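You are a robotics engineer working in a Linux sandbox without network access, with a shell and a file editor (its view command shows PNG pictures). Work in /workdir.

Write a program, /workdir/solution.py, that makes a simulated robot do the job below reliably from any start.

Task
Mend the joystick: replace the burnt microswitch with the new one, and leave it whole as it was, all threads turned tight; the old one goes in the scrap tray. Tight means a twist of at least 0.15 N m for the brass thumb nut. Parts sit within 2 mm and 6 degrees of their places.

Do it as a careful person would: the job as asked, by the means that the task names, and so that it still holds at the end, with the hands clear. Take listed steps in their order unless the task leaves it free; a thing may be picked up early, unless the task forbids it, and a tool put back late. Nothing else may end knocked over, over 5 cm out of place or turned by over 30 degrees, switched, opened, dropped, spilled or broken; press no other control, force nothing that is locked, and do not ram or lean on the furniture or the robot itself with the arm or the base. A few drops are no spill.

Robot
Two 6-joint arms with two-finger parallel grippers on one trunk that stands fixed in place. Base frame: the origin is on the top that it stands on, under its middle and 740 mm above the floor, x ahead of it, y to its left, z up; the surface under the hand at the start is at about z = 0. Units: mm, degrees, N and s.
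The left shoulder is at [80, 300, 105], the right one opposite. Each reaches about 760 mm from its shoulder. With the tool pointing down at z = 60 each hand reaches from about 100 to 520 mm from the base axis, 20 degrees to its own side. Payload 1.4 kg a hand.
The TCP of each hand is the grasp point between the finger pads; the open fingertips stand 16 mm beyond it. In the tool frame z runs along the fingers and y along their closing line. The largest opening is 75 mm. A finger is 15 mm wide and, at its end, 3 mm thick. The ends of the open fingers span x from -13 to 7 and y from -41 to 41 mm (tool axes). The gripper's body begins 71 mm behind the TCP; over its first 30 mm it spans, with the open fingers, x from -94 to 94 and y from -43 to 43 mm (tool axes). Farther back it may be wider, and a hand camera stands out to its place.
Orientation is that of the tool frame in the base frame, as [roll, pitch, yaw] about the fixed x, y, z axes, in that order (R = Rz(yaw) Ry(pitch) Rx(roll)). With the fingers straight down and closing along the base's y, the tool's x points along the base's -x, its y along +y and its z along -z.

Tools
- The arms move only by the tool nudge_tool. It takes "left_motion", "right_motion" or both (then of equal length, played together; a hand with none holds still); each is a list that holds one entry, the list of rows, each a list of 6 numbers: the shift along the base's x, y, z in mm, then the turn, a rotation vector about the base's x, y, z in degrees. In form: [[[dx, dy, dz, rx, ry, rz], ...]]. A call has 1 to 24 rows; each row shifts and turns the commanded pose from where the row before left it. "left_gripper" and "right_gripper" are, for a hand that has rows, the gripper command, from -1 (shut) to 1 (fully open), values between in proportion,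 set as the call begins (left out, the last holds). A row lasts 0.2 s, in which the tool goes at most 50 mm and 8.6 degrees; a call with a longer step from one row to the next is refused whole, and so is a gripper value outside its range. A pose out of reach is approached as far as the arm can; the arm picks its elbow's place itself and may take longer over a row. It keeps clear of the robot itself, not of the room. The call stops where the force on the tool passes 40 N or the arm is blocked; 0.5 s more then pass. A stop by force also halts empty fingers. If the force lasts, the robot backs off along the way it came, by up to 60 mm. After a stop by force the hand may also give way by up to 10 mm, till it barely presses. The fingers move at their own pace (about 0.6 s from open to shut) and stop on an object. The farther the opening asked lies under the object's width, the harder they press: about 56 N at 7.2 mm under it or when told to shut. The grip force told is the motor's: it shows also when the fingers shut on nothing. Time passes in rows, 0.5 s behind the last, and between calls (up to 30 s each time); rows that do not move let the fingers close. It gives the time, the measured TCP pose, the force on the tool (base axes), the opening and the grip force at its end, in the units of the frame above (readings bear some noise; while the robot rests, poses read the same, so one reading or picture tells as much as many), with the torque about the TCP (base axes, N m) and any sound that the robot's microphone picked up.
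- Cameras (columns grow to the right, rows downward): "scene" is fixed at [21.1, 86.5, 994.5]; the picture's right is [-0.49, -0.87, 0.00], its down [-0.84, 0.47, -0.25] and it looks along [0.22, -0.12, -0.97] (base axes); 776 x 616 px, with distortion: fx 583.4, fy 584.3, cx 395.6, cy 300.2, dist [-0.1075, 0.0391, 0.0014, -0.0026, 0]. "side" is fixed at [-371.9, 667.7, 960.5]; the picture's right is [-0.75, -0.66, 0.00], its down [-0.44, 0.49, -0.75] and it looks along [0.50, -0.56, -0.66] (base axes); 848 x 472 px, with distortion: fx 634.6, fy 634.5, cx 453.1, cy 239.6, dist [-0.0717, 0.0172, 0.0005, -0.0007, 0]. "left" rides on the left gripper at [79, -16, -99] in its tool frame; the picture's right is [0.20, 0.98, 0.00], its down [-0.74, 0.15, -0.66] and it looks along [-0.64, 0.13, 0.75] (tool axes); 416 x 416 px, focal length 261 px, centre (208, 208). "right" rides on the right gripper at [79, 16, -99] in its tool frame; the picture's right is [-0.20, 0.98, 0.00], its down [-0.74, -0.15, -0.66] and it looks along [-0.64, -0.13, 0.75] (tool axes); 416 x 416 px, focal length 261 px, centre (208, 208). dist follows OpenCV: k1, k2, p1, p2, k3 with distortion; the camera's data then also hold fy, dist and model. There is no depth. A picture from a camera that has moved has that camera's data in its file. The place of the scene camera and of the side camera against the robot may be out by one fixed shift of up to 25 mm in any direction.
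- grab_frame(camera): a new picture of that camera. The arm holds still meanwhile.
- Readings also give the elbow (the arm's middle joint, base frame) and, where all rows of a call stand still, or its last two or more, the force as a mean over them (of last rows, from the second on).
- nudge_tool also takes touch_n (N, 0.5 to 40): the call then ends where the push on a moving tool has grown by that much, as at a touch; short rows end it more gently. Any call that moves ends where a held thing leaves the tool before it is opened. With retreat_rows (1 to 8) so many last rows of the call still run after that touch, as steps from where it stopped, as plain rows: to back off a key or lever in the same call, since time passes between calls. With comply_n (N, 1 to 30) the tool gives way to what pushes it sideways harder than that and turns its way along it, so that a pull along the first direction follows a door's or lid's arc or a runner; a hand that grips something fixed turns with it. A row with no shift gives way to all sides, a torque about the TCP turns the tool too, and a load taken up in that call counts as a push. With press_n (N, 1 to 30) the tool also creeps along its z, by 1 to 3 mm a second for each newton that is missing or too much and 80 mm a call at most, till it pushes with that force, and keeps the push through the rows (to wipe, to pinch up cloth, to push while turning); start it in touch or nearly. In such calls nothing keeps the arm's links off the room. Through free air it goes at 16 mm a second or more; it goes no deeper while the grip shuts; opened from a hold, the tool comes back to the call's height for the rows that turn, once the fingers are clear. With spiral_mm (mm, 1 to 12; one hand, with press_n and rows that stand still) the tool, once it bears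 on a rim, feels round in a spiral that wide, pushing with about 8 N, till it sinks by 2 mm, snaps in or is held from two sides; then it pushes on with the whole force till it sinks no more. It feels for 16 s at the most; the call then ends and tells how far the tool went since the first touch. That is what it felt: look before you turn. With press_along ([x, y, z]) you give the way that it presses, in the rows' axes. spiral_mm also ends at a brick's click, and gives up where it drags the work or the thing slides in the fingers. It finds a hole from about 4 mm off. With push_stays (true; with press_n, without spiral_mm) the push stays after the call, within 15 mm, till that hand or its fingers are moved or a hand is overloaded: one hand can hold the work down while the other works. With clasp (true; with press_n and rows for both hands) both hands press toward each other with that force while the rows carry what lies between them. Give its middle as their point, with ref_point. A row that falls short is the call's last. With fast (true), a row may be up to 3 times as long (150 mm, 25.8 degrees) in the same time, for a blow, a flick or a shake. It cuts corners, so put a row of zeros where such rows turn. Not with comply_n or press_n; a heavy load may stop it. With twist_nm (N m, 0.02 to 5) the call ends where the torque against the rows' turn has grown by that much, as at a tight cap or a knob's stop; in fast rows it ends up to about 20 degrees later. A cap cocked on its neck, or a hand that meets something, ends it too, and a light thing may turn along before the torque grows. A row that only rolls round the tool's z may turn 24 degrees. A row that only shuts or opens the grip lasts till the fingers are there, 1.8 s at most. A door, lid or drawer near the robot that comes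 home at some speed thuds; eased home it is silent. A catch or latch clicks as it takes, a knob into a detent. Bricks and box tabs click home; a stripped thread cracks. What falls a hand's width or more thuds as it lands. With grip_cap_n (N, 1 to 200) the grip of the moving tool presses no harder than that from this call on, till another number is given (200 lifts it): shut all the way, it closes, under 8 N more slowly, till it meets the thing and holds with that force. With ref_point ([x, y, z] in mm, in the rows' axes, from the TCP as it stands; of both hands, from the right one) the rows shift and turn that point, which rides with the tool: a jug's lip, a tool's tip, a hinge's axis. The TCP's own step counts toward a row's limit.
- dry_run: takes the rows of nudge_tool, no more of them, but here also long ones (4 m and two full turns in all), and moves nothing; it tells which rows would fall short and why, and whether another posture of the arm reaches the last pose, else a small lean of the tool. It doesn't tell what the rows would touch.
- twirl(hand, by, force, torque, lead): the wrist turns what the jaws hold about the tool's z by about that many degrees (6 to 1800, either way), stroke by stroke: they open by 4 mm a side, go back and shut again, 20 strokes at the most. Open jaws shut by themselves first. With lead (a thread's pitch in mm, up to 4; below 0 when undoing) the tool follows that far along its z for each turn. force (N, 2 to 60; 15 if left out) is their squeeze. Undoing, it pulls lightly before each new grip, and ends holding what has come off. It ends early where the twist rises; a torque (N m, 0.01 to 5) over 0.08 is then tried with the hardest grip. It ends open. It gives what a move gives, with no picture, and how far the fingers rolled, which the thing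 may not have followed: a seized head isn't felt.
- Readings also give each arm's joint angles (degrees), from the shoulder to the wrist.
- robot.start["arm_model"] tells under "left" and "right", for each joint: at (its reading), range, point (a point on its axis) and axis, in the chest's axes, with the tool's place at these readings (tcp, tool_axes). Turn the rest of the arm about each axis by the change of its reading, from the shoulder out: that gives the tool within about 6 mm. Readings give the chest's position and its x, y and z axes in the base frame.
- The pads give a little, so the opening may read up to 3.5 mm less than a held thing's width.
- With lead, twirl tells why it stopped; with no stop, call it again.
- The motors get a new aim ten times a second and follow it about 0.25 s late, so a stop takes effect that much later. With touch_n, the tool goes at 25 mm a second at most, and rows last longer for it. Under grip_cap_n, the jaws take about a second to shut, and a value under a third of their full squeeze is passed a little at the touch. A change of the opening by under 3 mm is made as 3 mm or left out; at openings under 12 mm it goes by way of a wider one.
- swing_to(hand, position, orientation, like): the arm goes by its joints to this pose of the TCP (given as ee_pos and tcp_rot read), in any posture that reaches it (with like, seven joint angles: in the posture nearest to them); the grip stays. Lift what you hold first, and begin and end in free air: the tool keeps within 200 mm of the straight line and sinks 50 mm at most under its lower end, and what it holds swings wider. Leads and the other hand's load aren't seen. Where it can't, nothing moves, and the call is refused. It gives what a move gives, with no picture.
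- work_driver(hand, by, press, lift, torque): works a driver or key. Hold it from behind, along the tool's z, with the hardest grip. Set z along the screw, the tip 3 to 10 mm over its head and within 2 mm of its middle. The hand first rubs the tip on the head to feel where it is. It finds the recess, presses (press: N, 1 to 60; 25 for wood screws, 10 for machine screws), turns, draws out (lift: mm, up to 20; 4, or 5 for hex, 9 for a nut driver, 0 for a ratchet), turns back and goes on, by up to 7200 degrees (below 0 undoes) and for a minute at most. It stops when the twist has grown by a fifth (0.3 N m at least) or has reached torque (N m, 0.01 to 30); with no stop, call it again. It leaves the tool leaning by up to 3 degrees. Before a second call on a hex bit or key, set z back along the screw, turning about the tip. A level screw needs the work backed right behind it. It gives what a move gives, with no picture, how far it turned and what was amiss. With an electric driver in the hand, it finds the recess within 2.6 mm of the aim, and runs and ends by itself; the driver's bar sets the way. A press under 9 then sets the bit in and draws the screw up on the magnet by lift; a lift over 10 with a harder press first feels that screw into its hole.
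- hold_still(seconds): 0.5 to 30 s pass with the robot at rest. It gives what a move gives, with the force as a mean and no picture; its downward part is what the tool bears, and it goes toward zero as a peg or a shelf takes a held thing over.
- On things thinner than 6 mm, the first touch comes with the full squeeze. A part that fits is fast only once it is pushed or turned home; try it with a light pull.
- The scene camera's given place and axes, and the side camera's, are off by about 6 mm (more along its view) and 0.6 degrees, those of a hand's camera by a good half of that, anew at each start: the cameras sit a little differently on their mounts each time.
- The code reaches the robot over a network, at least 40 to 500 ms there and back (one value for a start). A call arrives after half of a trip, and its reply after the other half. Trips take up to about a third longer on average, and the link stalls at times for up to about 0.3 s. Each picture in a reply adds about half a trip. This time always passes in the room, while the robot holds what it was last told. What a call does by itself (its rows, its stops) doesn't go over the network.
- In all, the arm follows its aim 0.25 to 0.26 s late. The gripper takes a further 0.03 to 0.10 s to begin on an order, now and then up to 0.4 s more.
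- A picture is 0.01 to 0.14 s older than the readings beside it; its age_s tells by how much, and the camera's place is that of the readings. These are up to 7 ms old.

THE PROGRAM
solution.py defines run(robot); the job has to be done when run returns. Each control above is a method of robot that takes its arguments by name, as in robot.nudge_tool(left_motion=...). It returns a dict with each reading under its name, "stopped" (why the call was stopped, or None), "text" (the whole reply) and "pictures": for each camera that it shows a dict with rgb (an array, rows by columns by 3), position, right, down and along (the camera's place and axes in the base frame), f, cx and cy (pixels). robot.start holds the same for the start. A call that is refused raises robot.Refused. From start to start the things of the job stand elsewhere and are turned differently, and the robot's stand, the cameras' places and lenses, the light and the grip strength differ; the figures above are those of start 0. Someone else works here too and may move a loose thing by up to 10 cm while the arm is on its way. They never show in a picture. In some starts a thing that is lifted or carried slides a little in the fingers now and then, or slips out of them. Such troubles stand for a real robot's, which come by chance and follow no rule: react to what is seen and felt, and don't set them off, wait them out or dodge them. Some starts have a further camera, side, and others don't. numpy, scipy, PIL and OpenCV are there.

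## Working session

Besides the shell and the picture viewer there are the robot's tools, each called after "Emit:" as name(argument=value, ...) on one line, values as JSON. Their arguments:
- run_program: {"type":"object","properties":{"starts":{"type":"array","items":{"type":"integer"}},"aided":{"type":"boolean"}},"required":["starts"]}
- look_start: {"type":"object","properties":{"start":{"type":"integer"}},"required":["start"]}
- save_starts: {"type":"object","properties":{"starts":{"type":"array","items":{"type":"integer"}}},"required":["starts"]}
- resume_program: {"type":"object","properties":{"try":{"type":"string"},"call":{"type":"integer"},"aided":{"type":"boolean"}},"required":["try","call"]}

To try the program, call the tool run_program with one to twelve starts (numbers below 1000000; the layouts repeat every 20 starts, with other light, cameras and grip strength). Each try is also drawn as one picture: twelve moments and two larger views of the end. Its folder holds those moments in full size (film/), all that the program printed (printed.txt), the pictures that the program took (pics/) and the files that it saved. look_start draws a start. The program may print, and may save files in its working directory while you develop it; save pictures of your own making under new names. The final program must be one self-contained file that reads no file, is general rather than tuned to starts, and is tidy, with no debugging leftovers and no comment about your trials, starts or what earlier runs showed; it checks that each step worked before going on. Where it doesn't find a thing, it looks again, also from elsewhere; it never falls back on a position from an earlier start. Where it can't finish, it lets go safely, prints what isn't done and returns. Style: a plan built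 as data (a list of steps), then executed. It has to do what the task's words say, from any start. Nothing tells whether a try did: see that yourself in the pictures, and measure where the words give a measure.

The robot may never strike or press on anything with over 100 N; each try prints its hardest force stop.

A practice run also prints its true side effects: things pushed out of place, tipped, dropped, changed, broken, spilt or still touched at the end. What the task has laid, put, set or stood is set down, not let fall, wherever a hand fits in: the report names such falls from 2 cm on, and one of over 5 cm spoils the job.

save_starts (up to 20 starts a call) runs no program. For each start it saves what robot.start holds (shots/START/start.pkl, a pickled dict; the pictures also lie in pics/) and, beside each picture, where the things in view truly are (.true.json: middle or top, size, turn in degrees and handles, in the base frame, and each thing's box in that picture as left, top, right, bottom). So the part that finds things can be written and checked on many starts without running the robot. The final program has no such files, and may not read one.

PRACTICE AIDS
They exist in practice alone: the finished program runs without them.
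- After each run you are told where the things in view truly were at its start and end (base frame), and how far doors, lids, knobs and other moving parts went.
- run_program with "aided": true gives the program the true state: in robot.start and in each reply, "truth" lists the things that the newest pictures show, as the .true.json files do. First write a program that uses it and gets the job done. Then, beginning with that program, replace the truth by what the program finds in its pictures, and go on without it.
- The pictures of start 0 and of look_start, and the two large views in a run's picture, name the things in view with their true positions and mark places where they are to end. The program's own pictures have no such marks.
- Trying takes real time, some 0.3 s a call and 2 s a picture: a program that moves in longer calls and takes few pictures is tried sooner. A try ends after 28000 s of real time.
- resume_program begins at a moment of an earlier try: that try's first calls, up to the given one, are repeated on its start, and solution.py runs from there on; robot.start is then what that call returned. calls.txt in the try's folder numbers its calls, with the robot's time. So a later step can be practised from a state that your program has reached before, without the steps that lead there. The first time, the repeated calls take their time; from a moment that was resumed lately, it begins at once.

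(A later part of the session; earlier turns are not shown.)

View /workdir/out/scenes0.png

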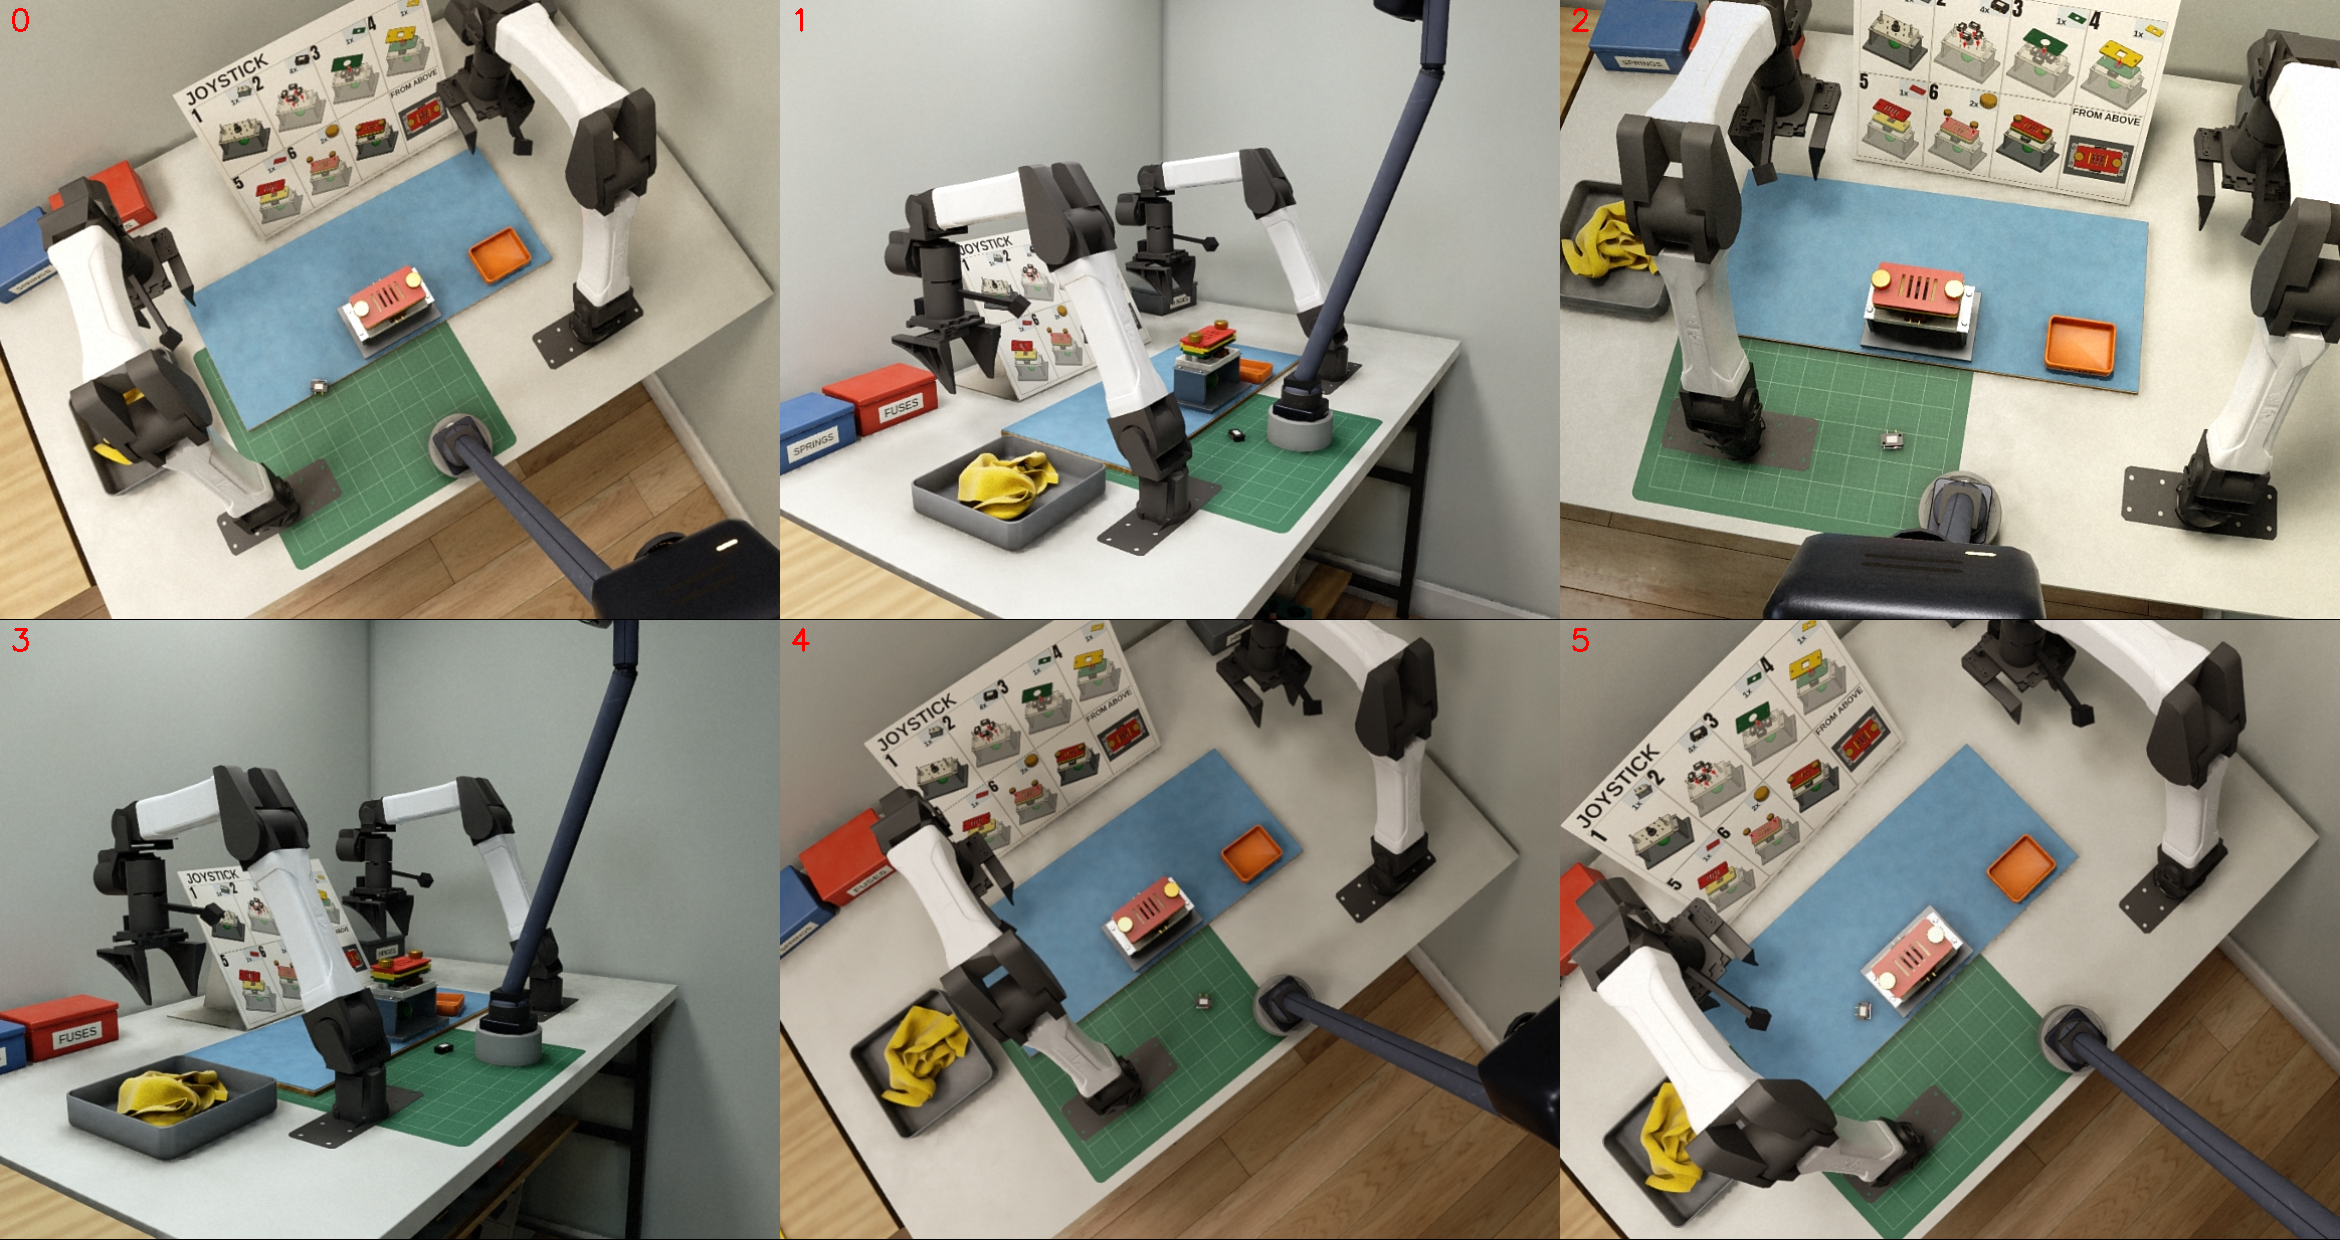

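View /workdir/out/scenes1.png

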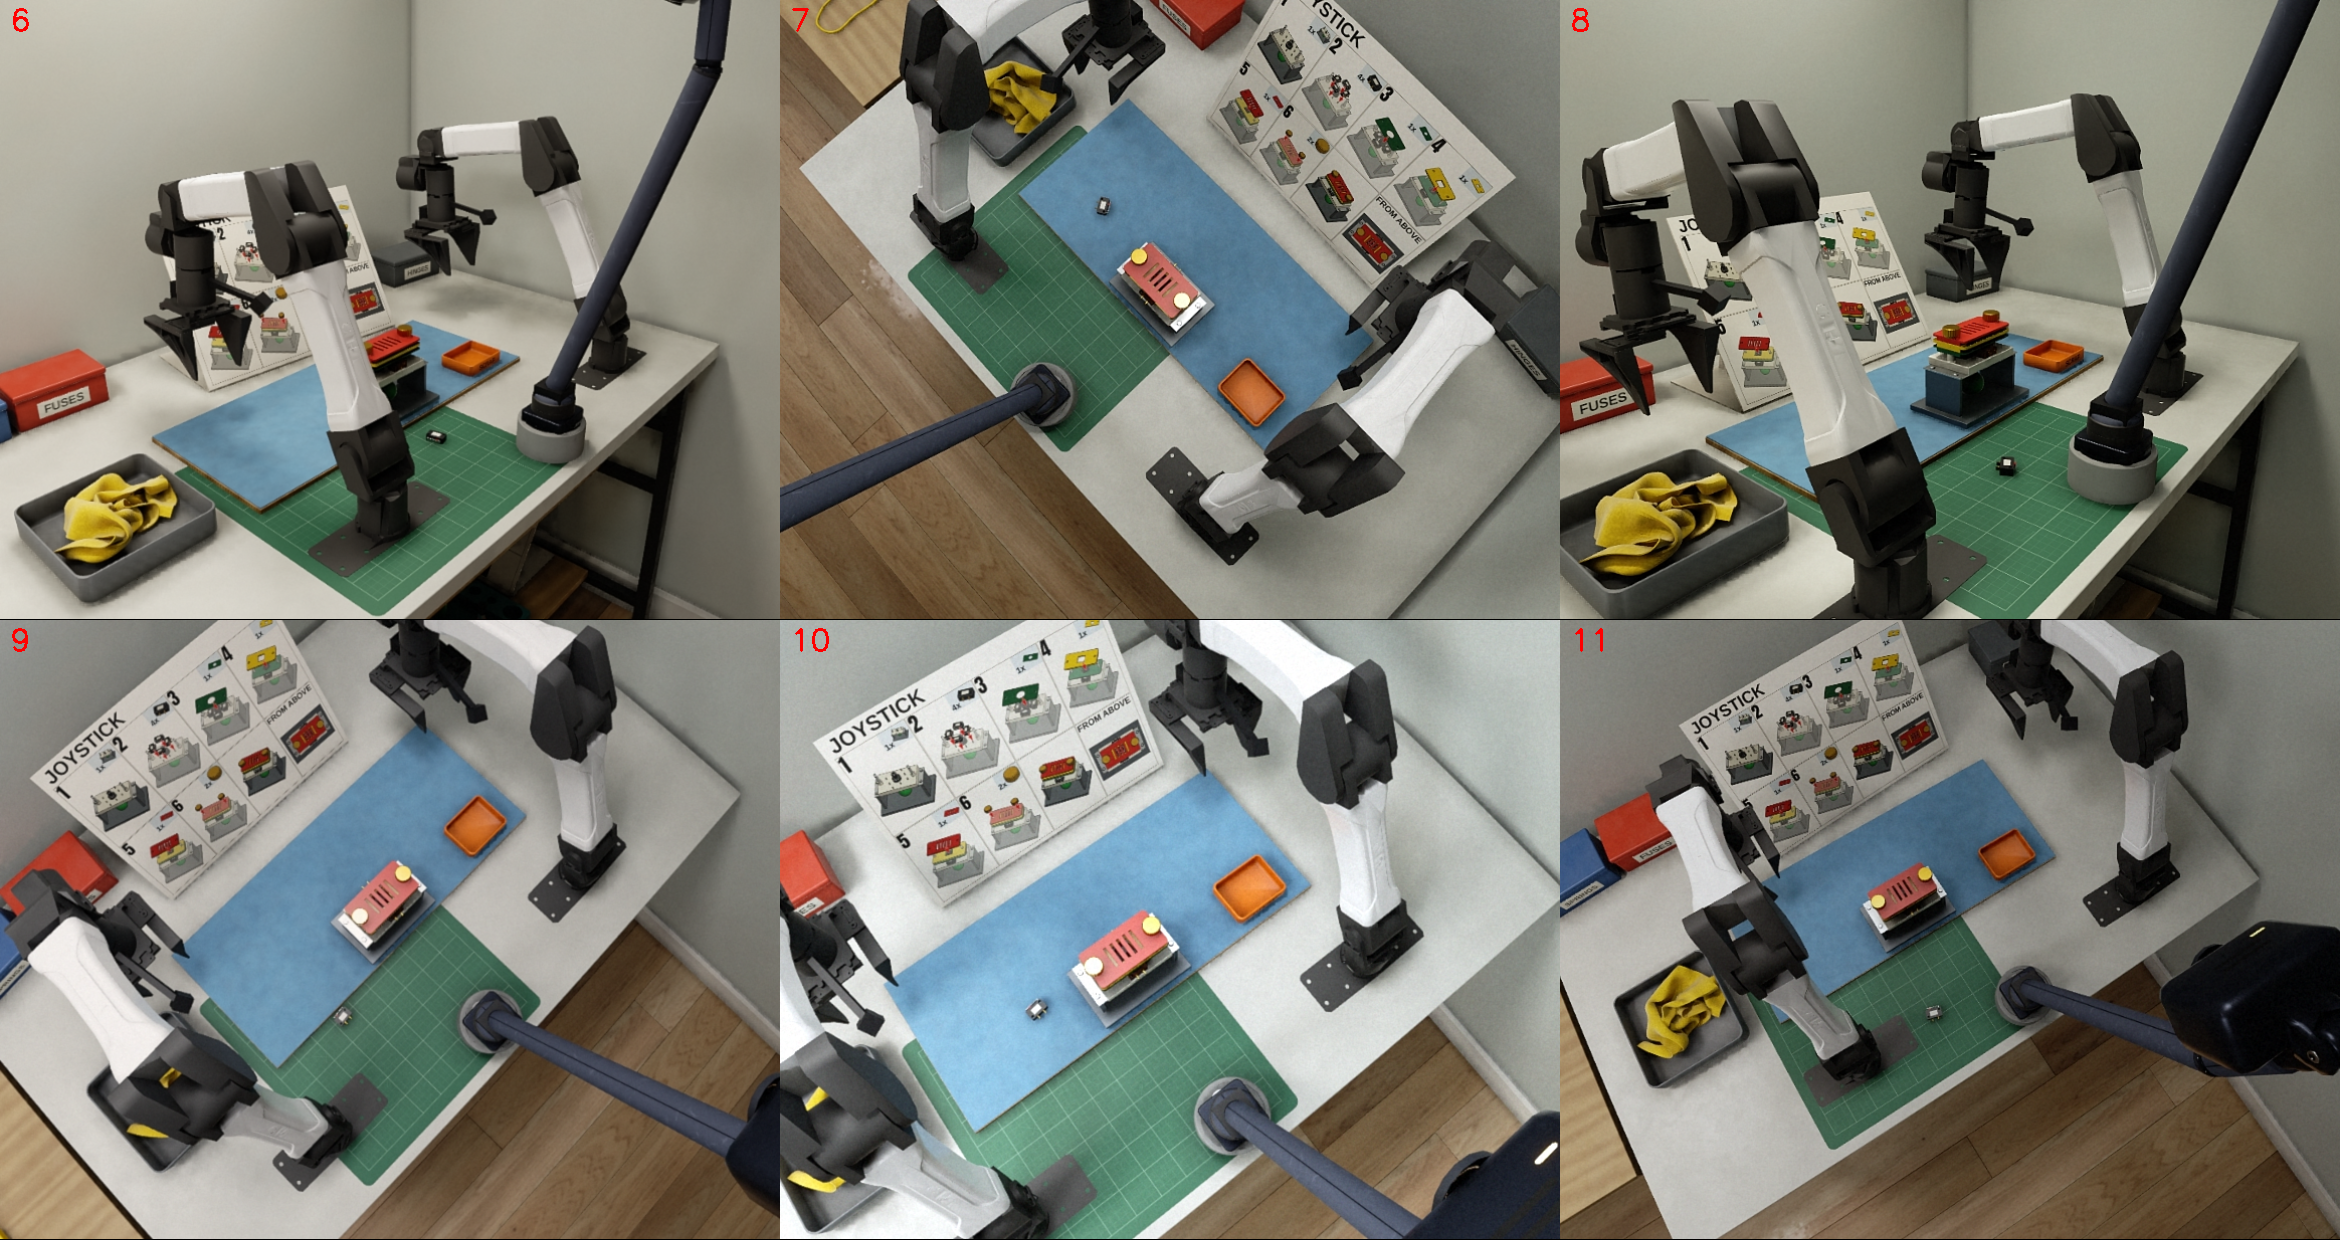

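View /workdir/out/scenes2.png

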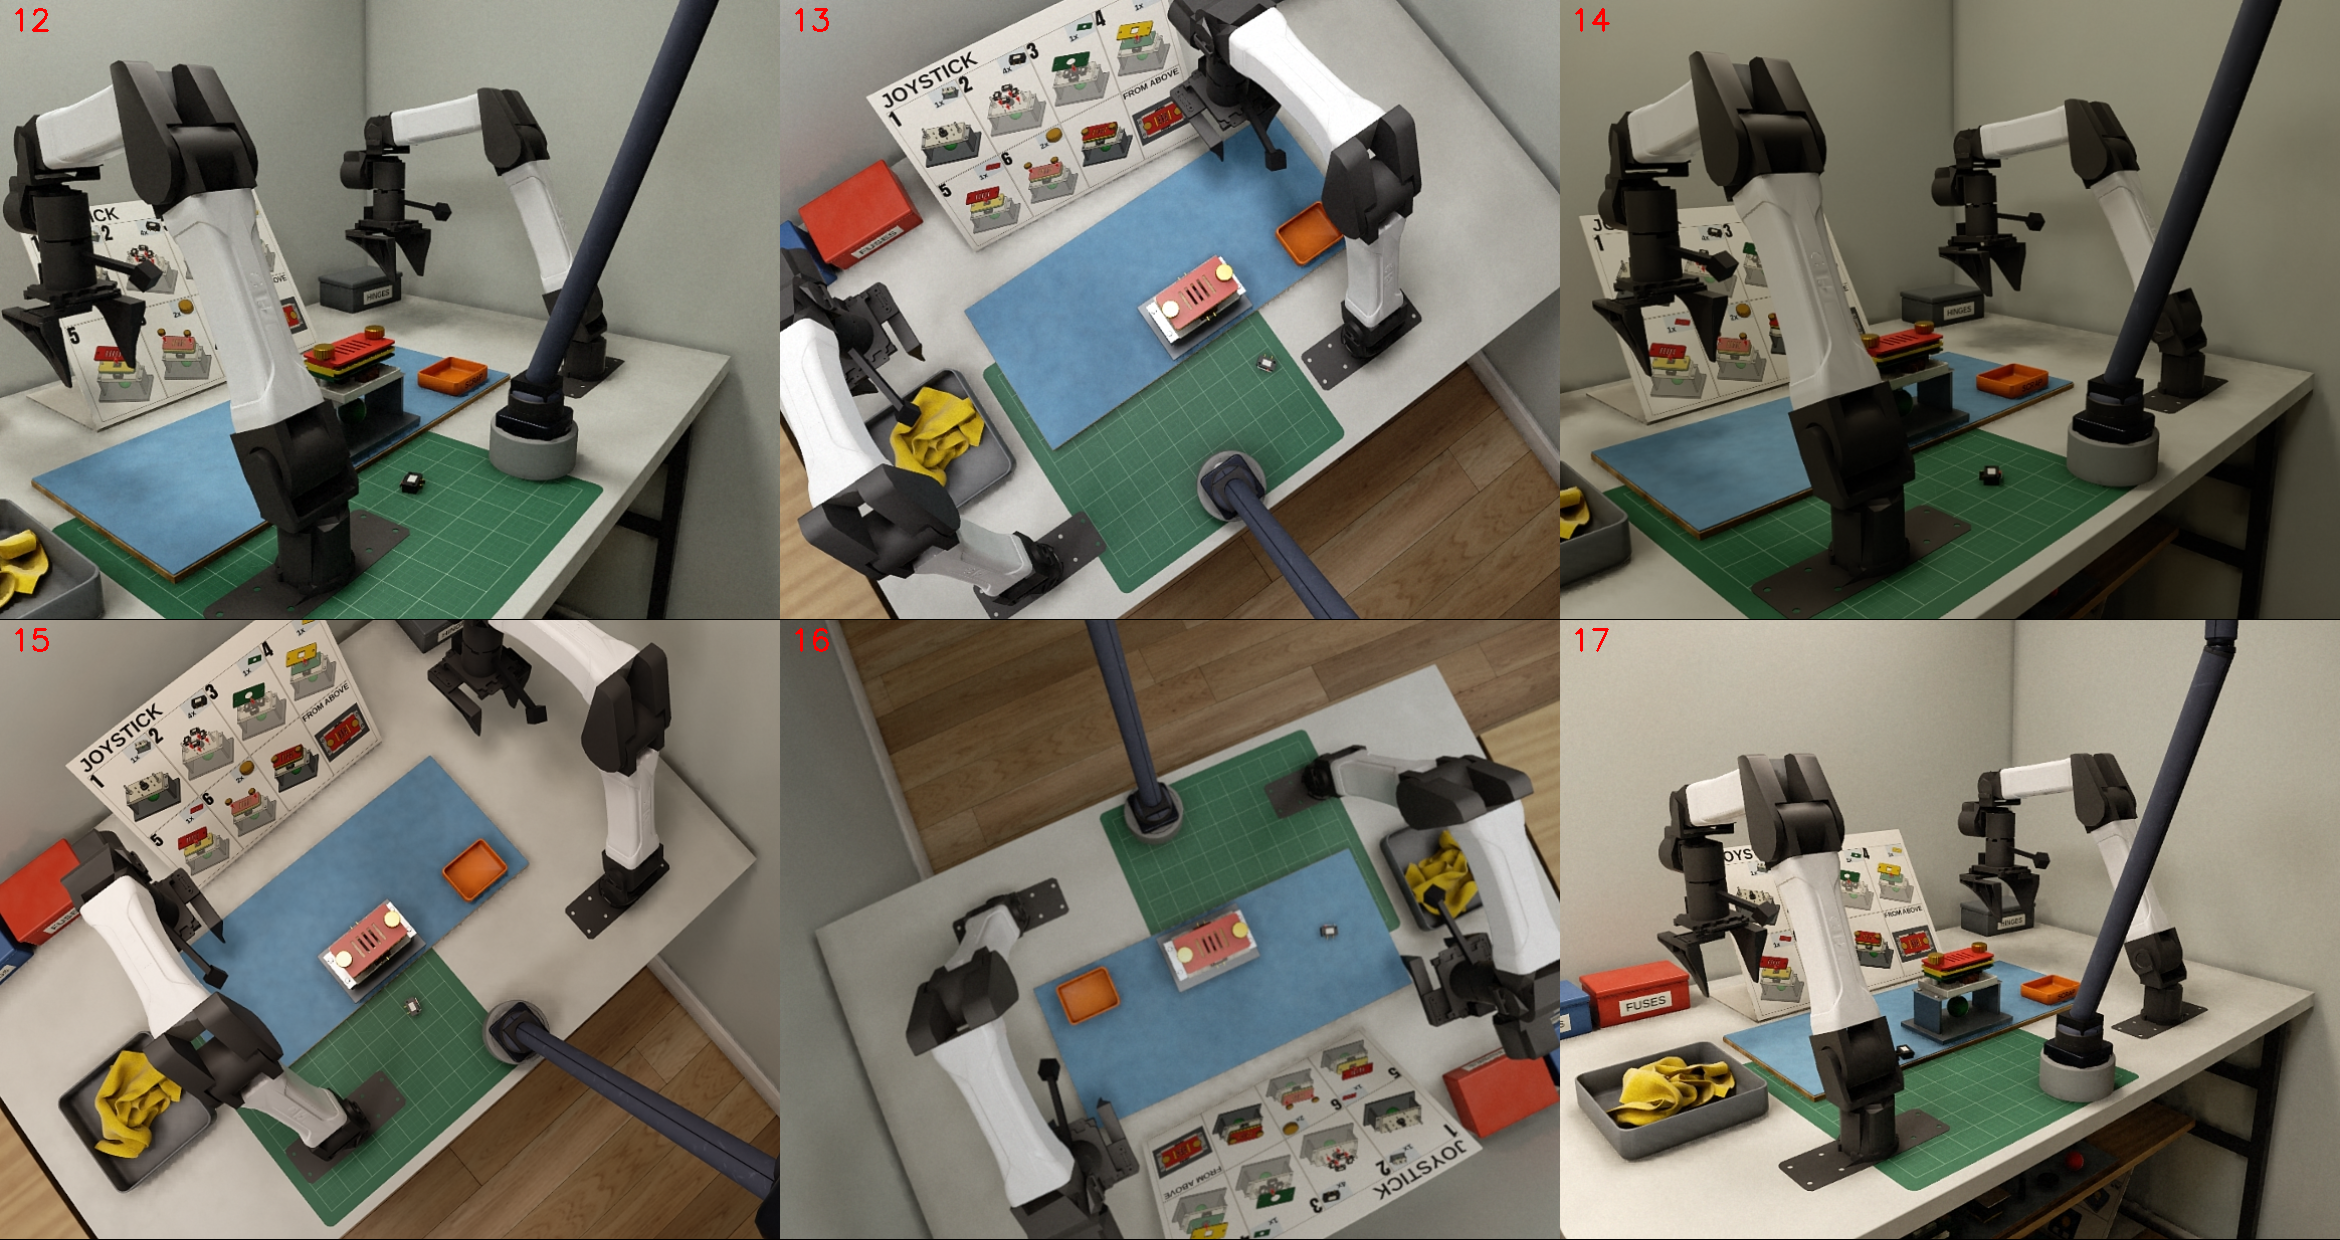

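```bash
cd /workdir; cat > solution.py <<'E'
import numpy as np, pickle, os, time
from scipy.spatial.transform import Rotation as Rot
def pose(r,h):
    return np.array(r[h+'_ee_pos']), Rot.from_euler('xyz',r[h+'_tcp_rot'],degrees=True).as_matrix()
def Rd(yaw,pitch=0):
    return Rot.from_euler('z',yaw,degrees=True).as_matrix()@Rot.from_euler('y',pitch,degrees=True).as_matrix()@np.diag([-1.,1,-1])
def run(robot):
    print(os.getcwd(), os.listdir('.'), __file__, [a for a in dir(robot) if not a.startswith('_')])
    r=robot.start
    print(r.get('truth'))
    log=[]
    cmd={h:pose(r,h) for h in ('left','right')}
    def go(h,p,R,g=None):
        p=np.array(p,float)
        p0,R0=cmd[h]
        d=p-p0; w=Rot.from_matrix(R@R0.T).as_rotvec(degrees=True)
        n=int(max(np.ceil(np.linalg.norm(d)/30),np.ceil(np.linalg.norm(w)/7),1))
        rows=[list(map(float,np.r_[d,w]/n))]*n
        kw={h+'_motion':[rows]}
        if g is not None: kw[h+'_gripper']=g
        t=time.time()
        r=robot.nudge_tool(**kw)
        cmd[h]=(p,R)
        q,Q=pose(r,h)
        print('go',h,p,'err',(q-p).round(1),Rot.from_matrix(Q@R.T).as_rotvec(degrees=True).round(1),r['stopped'],list(r['pictures']),r[h+'_joint angles'],r[h+'_contact_force'],r['time_s'],round(time.time()-t,2))
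        log.append(r)
        return r
    def look(h):
        t=time.time()
        r=robot.grab_frame(camera=h); log.append(r); print('look',list(r.keys()),time.time()-t); return r
    r=go('left',[300,200,200],Rd(0)); print(r['text'])
    r=look('left'); print(r['text'])
    go('left',[248,-10,190],Rd(0)); look('left')
    go('left',[248,-10,160],Rd(0)); look('left')
    go('left',[248,-10,160],Rd(-45)); look('left')
    go('left',[248,-10,160],Rd(-90)); look('left')
    go('left',[248,-10,190],Rd(0))
    go('left',[400,-10,200],Rd(0,-25)); look('left')
    go('left',[450,40,200],Rd(0,-35)); look('left')
    go('left',[450,-60,200],Rd(0,-35)); look('left')
    go('left',[300,150,200],Rd(0)); 
    go('left',[195,153,70],Rd(-32)); look('left')
    go('left',[195,153,45],Rd(-32)); look('left')
    go('left',[195,153,45],Rd(-32),-1); look('left')
    print(robot.dry_run(left_motion=[[[0,0,100,0,0,0]]])['text'])
    pickle.dump(log,open('log.pkl','wb'))
E
```

```text
(no output)
```

Emit:
run_program(starts=[0], aided=true)

```text
start 0: the program ran to its end; ended at 27 s after 25 calls; force stops 0; side effects: lv kit is still touched; picture: runs/002_start0/film.png
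truly, at the start (base frame, mm): microswitch middle [195.0, 153.0, 15.0], turned 58.0 degrees; link board middle [248.0, -10.0, 101.0], turned -90.0 degrees; gate plate middle [248.0, -10.0, 109.0], turned -90.0 degrees; dust guard middle [248.0, -10.0, 118.0], turned -90.0 degrees; brass thumb nut middle [248.0, 35.0, 128.0], turned -90.0 degrees; brass thumb nut middle [248.0, -55.0, 128.0], turned -90.0 degrees; burnt microswitch middle [222.0, -10.0, 93.0], turned 90.0 degrees; scrap tray top [240.0, -225.0, 14.0], turned -90.0 degrees; duster middle [299.0, 435.0, 23.0], its own corners [[287.0, 523.0, 25.0], [280.0, 437.0, 5.0], [260.0, 379.0, 10.0], [378.0, 436.0, 6.0]], 19% lying open; scrap tray middle [240.0, -225.0, 21.0], turned -90.0 degrees; rag tub middle [290.0, 435.0, 20.0], turned -90.0 degrees; joystick leaflet middle [581.0, -85.0, 133.0], turned -87.0 degrees; fuses case middle [667.0, 342.0, 32.0], turned -92.0 degrees; joystick kit board middle [320.0, -10.0, 5.0], turned -90.0 degrees; arcade joystick middle [248.0, -10.0, 70.0], turned -90.0 degrees; springs case middle [660.0, 510.0, 32.0], turned -87.0 degrees
truly, at the end (base frame, mm): microswitch middle [195.0, 153.0, 15.0], turned 58.0 degrees; link board middle [248.0, -10.0, 101.0], turned -90.0 degrees; gate plate middle [248.0, -10.0, 109.0], turned -90.0 degrees; dust guard middle [248.0, -10.0, 118.0], turned -90.0 degrees; brass thumb nut middle [248.0, 35.0, 128.0], turned -90.0 degrees; brass thumb nut middle [248.0, -55.0, 128.0], turned -90.0 degrees; burnt microswitch middle [222.0, -10.0, 93.0], turned 90.0 degrees; scrap tray top [240.0, -225.0, 14.0], turned -90.0 degrees; scrap tray middle [240.0, -225.0, 21.0], turned -90.0 degrees; rag tub middle [290.0, 435.0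, 20.0], turned -90.0 degrees; duster middle [299.0, 435.0, 23.0], its own corners [[287.0, 523.0, 25.0], [280.0, 437.0, 5.0], [260.0, 379.0, 10.0], [378.0, 436.0, 6.0]], 19% lying open; arcade joystick middle [248.0, -10.0, 70.0], turned -90.0 degrees; joystick kit board middle [320.0, -10.0, 5.0], turned -90.0 degrees; joystick leaflet middle [581.0, -85.0, 133.0], turned -87.0 degrees; hinges case middle [657.0, -515.0, 32.0], turned -95.0 degrees; fuses case middle [667.0, 342.0, 32.0], turned -92.0 degrees
8965454102
taken
go left [248. -10. 190.] err [ 36.2  71.2 -23.4] [-0.7 -0.2 -0.1] None [] [41.5, 19.9, 0.0, 71.6, 87.9, 89.6, 41.4] [-0.8, 1.3, -0.6] 4.0 2.44
look ['stopped', 'text', 'taken', 'truth', 'pictures'] 0.9063014984130859
go left [248. -10. 160.] err [ 38.1  70.  -26.1] [-0.3  0.3  0.1] None [] [41.4, 19.9, 0.0, 79.2, 80.9, 89.6, 41.5] [0.5, -1.5, 0.6] 5.2 1.15
look ['stopped', 'text', 'taken', 'truth', 'pictures'] 1.6443016529083252
go left [248. -10. 160.] err [ 54.7  60.8 -24.9] [-3.5 -4.4  1.7] None [] [45.8, 21.8, 0.0, 75.5, 77.2, 90.7, 2.5] [1.5, -0.1, -0.6] 7.6 8.38
look ['stopped', 'text', 'taken', 'truth', 'pictures'] 1.9290668964385986
go left [248. -10. 160.] err [ 62.2  44.6 -23.7] [-6.8 -5.2  0.7] None [] [50.9, 20.2, 0.0, 77.6, 73.6, 89.8, -38.4] [4.2, -3.9, 0.2] 10.0 12.33
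look ['stopped', 'text', 'taken', 'truth', 'pictures'] 1.5722432136535645
go left [248. -10. 190.] err [ 38.1  69.  -28.3] [-0.3 -0.3 -0.3] None [] [41.8, 20.7, 0.0, 71.6, 87.3, 90.0, 41.5] [2.0, -1.4, 0.4] 13.6 14.79
go left [400. -10. 200.] err [ 32.6  71.3 -24. ] [-0.5 -0.1 -0.4] None [] [34.7, 29.3, 0.0, 56.1, 73.1, 103.5, 32.0] [-1.6, 0.9, -1.8] 15.5 3.77
look ['stopped', 'text', 'taken', 'truth', 'pictures'] 0.9148759841918945
go left [450.  40. 200.] err [ 37.5  69.7 -29.5] [-0.3  0.4 -0.2] None [] [27.1, 24.3, 0.0, 68.1, 55.9, 104.6, 22.8] [2.9, -1.3, 0.5] 17.1 1.57
look ['stopped', 'text', 'taken', 'truth', 'pictures'] 0.9746222496032715
go left [450. -60. 200.] err [ 36.9  71.8 -20.9] [-1.1 -0.7 -0.7] None [] [37.9, 41.6, 0.0, 38.4, 69.7, 109.9, 32.2] [-0.3, 0.0, 0.3] 19.0 2.0
look ['stopped', 'text', 'taken', 'truth', 'pictures'] 1.5994737148284912
go left [300. 150. 200.] err [ 38.5  69.  -28.1] [ 0.  -0.5  0.2] None [] [14.1, 13.9, 0.0, 78.1, 87.5, 90.2, 14.4] [1.7, -1.6, 0.4] 21.8 4.25
go left [195. 153.  70.] err [ 37.7  71.5 -24.8] [-0.6  0.   0.6] None [] [24.8, -6.0, 0.0, 128.7, 57.1, 89.5, -6.7] [1.8, -0.5, 0.8] 23.7 2.85
look ['stopped', 'text', 'taken', 'truth', 'pictures'] 0.9974772930145264
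go left [195. 153.  45.] err [ 37.3  71.  -19.8] [-0.7 -0.3  0.4] None [] [24.9, -4.6, 0.0, 132.3, 51.7, 89.5, -6.7] [0.8, 0.6, 9.6] 24.9 1.84
look ['stopped', 'text', 'taken', 'truth', 'pictures'] 2.386681079864502
go left [195. 153.  45.] err [ 37.   69.5 -20.3] [-1.3 -0.2  0.3] None [] [24.9, -4.5, 0.0, 132.3, 51.6, 88.9, -6.8] [-0.5, 0.0, 3.9] 26.5 6.76
look ['stopped', 'text', 'taken', 'truth', 'pictures'] 1.6381652355194092
every row is in reach
```

```bash
cd /workdir; ls -R runs | head -80; cat runs/002_start0/calls.txt; head -c 7000 runs/002_start0/printed.txt | cut -c1-900
```

```text
runs:
002_start0

runs/002_start0:
calls.txt
film
film.png
log.pkl
pics
printed.txt
solution.py

runs/002_start0/film:
00_0s.png
01_0s.png
02_5s.png
03_5s.png
04_14s.png
05_14s.png
06_19s.png
07_19s.png
08_25s.png
09_25s.png
10_27s.png
11_27s.png

runs/002_start0/pics:
000_left.json
000_left.png
000_right.json
000_right.png
000_scene.json
000_scene.png
000_side.json
000_side.png
002_left.json
002_left.png
004_left.json
004_left.png
007_left.json
007_left.png
009_left.json
009_left.png
011_left.json
011_left.png
015_left.json
015_left.png
017_left.json
017_left.png
020_left.json
020_left.png
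023_left.json
023_left.png
026_left.json
026_left.png
028_left.json
028_left.png
1 1.6 s nudge_tool
2 1.8 s grab_frame
3 4.0 s nudge_tool
4 4.2 s grab_frame
5 5.2 s nudge_tool
6 5.4 s grab_frame
7 7.6 s nudge_tool
8 7.8 s grab_frame
9 10.0 s nudge_tool
10 10.2 s grab_frame
11 13.6 s nudge_tool
12 15.5 s nudge_tool
13 15.7 s grab_frame
14 17.1 s nudge_tool
15 17.3 s grab_frame
16 19.0 s nudge_tool
17 19.2 s grab_frame
18 21.8 s nudge_tool
19 23.7 s nudge_tool
20 23.9 s grab_frame
21 24.9 s nudge_tool
22 25.1 s grab_frame
23 26.5 s nudge_tool
24 26.7 s grab_frame
25 27.0 s dry_run
/workdir/runs/002_start0 ['.link', 'solution.py', 'printed.txt', 'pics'] solution.py ['Refused', 'start']
[{'name': 'microswitch', 'centre': [195.0, 153.0, 15.0], 'size': [28.0, 24.0, 10.0], 'yaw': 58.0, 'tilt': 0, 'foot_top_z': [10.0, 20.0]}, {'name': 'link board', 'centre': [248.0, -10.0, 101.0], 'size': [106.0, 56.0, 7.0], 'yaw': -90.0, 'tilt': 0, 'foot_top_z': [98.0, 105.0]}, {'name': 'gate plate', 'centre': [248.0, -10.0, 109.0], 'size': [106.0, 56.0, 9.0], 'yaw': -90.0, 'tilt': 0, 'foot_top_z': [105.0, 114.0]}, {'name': 'dust guard', 'centre': [248.0, -10.0, 118.0], 'size': [106.0, 56.0, 8.0], 'yaw': -90.0, 'tilt': 0, 'foot_top_z': [114.0, 122.0]}, {'name': 'brass thumb nut', 'centre': [248.0, 35.0, 128.0], 'size': [24.0, 24.0, 13.0], 'yaw': -90.0, 'tilt': 0, 'foot_top_z': [122.0, 135.0]}, {'name': 'brass thumb nut', 'centre': [248.0, -55.0, 128.0], 'size': [24.0, 24.0, 13.0], 'yaw': -90.0, 'tilt': 0, 'foot_top_z': [121.0, 135.0]}, {'name': 'burnt microswitch', 'centre': [222.0, -10.0,
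go left [300. 200. 200.] err [ 29.6  25.9 -27.3] [-0.4 -0.2 -0. ] None [] [13.1, 11.8, 0.0, 80.7, 87.3, 89.7, 13.1] [1.1, 0.3, 0.7] 1.6 2.63
time_s: 1.6
left_ee_pos: [329.6, 225.9, 172.7]
left_tcp_rot: [-179.6, 0.2, 180.0]
left_contact_force: [1.1, 0.3, 0.7]
left_ft_torque: [0.0, -0.04, 0.02]
left_grip_width: 74.9
left_gripper_force: 0.0
left_joint angles: [13.1, 11.8, 0.0, 80.7, 87.3, 89.7, 13.1]
left_elbow: [131.9, 283.2, 362.9]
left hand out of reach, approached as far as the arm can: row 5 (row 5: joint 4 at its end (1 is at the shoulder); short by 19.0 mm and 0.0 degrees)
right_ee_pos: [397.4, -295.7, 120.3]
right_tcp_rot: [179.6, -1.7, -179.8]
right_contact_force: [-0.5, -0.1, 0.8]
right_ft_torque: [0.01, -0.01, 0.0]
right_grip_width: 74.9
right_gripper_force: 0.0
right_joint angles: [0.5, 26.3, 0.0, 73.5, 81.9, 89.6, 0.3]
right_elbow: [197.0, -299.0, 342.0]
left joints allow a turn about the tool's z of: [140.0, -110.0]
chest position: [-0.0, 0.0, 105.1]
chest axes: [[1.0, 0.0, 0.0], [0.0, 1.0, 0.0], [0.0, 0.0, 1.0]]
look ['stopped', 'text', 'taken', 'truth', 'pictures'] 1.0643548965454102
taken
go left [248. -10. 190.] err [ 36.2  71.2 -23.4] [-0.7 -0.2 -0.1] None [] [41.5, 19.9, 0.0, 71.6, 87.9, 89.6, 41.4] [-0.8, 1.3, -0.6] 4.0 2.44
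look ['stopped', 'text', 'taken', 'truth', 'pictures'] 0.9063014984130859
go left [248. -10. 160.] err [ 38.1  70.  -26.1] [-0.3  0.3  0.1] None [] [41.4, 19.9, 0.0, 79.2, 80.9, 89.6, 41.5] [0.5, -1.5, 0.6] 5.2 1.15
look ['stopped', 'text', 'taken', 'truth', 'pictures'] 1.6443016529083252
go left [248. -10. 160.] err [ 54.7  60.8 -24.9] [-3.5 -4.4  1.7] None [] [45.8, 21.8, 0.0, 75.5, 77.2, 90.7, 2.5] [1.5, -0.1, -0.6] 7.6 8.38
look ['stopped', 'text', 'taken', 'truth', 'pictures'] 1.9290668964385986
go left [248. -10. 160.] err [ 62.2  44.6 -23.7] [-6.8 -5.2  0.7] None [] [50.9, 20.2, 0.0, 77.6, 73.6, 89.8, -38.4] [4.2, -3.9, 0.2] 10.0 12.33
look ['stopped', 'text', 'taken', 'truth', 'pictures'] 1.5722432136535645
go left [248. -10. 190.] err [ 38.1  69.  -28.3] [-0.3 -0.3 -0.3] None [] [41.8, 20.7, 0.0, 71.6, 87.3, 90.0, 41.5] [2.0, -1.4, 0.4] 13.6 14.79
go left [400. -10. 200.] err [ 32.6  71.3 -24. ] [-0.5 -0.1 -0.4] None [] [34.7, 29.3, 0.0, 56.1, 73.1, 103.5, 32.0] [-1.6, 0.9, -1.8] 15.5 3.77
look ['stopped', 'text', 'taken', 'truth', 'pictures'] 0.9148759841918945
go left [450.  40. 200.] err [ 37.5  69.7 -29.5] [-0.3  0.4 -0.2] None [] [27.1, 24.3, 0.0, 68.1, 55.9, 104.6, 22.8] [2.9, -1.3, 0.5] 17.1 1.57
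look ['stopped', 'text', 'taken', 'truth', 'pictures'] 0.9746222496032715
go left [450. -60. 200.] err [ 36.9  71.8 -20.9] [-1.1 -0.7 -0.7] None [] [37.9, 41.6, 0.0, 38.4, 69.7, 109.9, 32.2] [-0.3, 0.0, 0.3] 19.0 2.0
look ['stopped', 'text', 'taken', 'truth', 'pictures'] 1.5994737148284912
go left [300. 150. 200.] err [ 38.5  69.  -28.1] [ 0.  -0.5  0.2] None [] [14.1, 13.9, 0.0, 78.1, 87.5, 90.2, 14.4] [1.7, -1.6, 0.4] 21.8 4.25
go left [195. 153.  70.] err [ 37.7  71.5 -24.8] [-0.6  0.   0.6] None [] [24.8, -6.0, 0.0, 128.7, 57.1, 89.5, -6.7] [1.8, -0.5, 0.8] 23.7 2.85
look ['stopped', 'text', 'taken', 'truth', 'pictures'] 0.9974772930145264
go left [195. 153.  45.] err [ 37.3  71.  -19.8] [-0.7 -0.3  0.4] None [] [24.9, -4.6, 0.0, 132.3, 51.7, 89.5, -6.7] [0.8, 0.6, 9.6] 24.9 1.84
look ['stopped', 'text', 'taken', 'truth', 'pictures'] 2.386681079864502
go left [195. 153.  45.] err [ 37.   69.5 -20.3] [-1.3 -0.2  0.3] None [] [24.9, -4.5, 0.0, 132.3, 51.6, 88.9, -6.8] [-0.5, 0.0, 3.9] 26.5 6.76
look ['stopped', 'text', 'taken', 'truth', 'pictures'] 1.6381652355194092
every row is in reach
```

View /workdir/runs/002_start0/film.png

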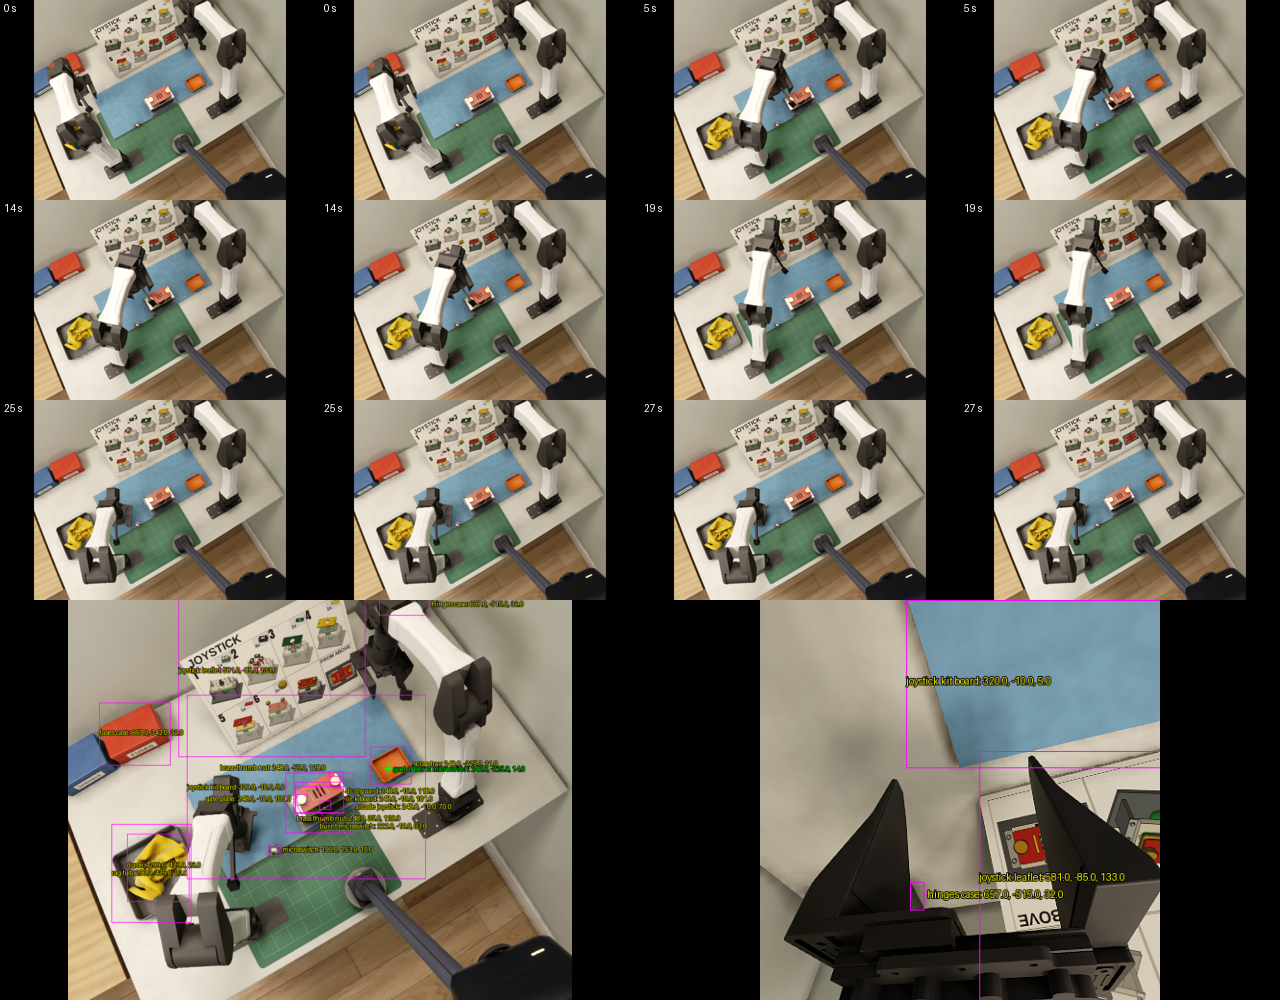

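```bash
cd /workdir; cat > tools/mont.py <<'E'
import sys,glob,numpy as np,cv2
# mont.py out cols scale files...
out,cols,sc=sys.argv[1],int(sys.argv[2]),float(sys.argv[3])
ims=[]
for f in sys.argv[4:]:
    im=cv2.imread(f); im=cv2.resize(im,None,fx=sc,fy=sc,interpolation=cv2.INTER_CUBIC if sc>=1 else cv2.INTER_AREA)
    cv2.putText(im,f.split('/')[-1][:-4],(5,18),0,0.6,(255,0,255),2); ims.append(im)
H=max(i.shape[0] for i in ims);W=max(i.shape[1] for i in ims)
rows=-(-len(ims)//cols)
c=np.zeros((rows*H,cols*W,3),np.uint8)
for k,i in enumerate(ims): c[k//cols*H:k//cols*H+i.shape[0],k%cols*W:k%cols*W+i.shape[1]]=i
cv2.imwrite(out,c)
E
python3 tools/mont.py out/m.png 4 1 runs/002_start0/pics/0*_left.png; grep -c . runs/002_start0/printed.txt; python3 - <<'E'
import pickle
L=pickle.load(open('/workdir/runs/002_start0/log.pkl','rb'))
for r in L:
    for l in r['text'].split('\n'):
        if not any(l.startswith(k) for k in ['left_','right_','time','chest','taken']): print(l)
print([k for k in L[0]])
print({k:v for k,v in L[1]['pictures']['left'].items() if k!='rgb'})
E
```

```text
49
left hand out of reach, approached as far as the arm can: row 5 (row 5: joint 4 at its end (1 is at the shoulder); short by 19.0 mm and 0.0 degrees)
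left joints allow a turn about the tool's z of: [140.0, -110.0]
left hand out of reach, approached as far as the arm can: row 7 (row 7: joint 4 at its end (1 is at the shoulder); short by 18.0 mm and 0.0 degrees)
left joints allow a turn about the tool's z of: [10.0, -70.0]
left joints allow a turn about the tool's z of: [170.0, -70.0]
left joints allow a turn about the tool's z of: [120.0, -120.0]
left joints allow a turn about the tool's z of: [80.0, -160.0]
left joints allow a turn about the tool's z of: [20.0, -70.0]
left joints allow a turn about the tool's z of: [150.0, -80.0]
left joints allow a turn about the tool's z of: [140.0, -90.0]
left joints allow a turn about the tool's z of: [150.0, -80.0]
left joints allow a turn about the tool's z of: [140.0, -110.0]
left joints allow a turn about the tool's z of: [120.0, -130.0]
left joints allow a turn about the tool's z of: [120.0, -130.0]
left joints allow a turn about the tool's z of: [120.0, -130.0]
['stopped', 'text', 'time_s', 'left_ee_pos', 'left_tcp_rot', 'left_contact_force', 'left_ft_torque', 'left_grip_width', 'left_gripper_force', 'left_joint angles', 'left_elbow', 'left hand out of reach, approached as far as the arm can', 'right_ee_pos', 'right_tcp_rot', 'right_contact_force', 'right_ft_torque', 'right_grip_width', 'right_gripper_force', 'right_joint angles', 'right_elbow', "left joints allow a turn about the tool's z of", 'chest position', 'chest axes', 'truth', 'pictures']
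{'position': array([250.3, 210.6, 272.1]), 'right': array([-0.2034,  0.9791, -0.0058]), 'down': array([0.7356, 0.1566, 0.659 ]), 'along': array([ 0.6461,  0.1297, -0.7521]), 'f': 260.7, 'cx': 208.0, 'cy': 208.0, 'age_s': 0.109}
```

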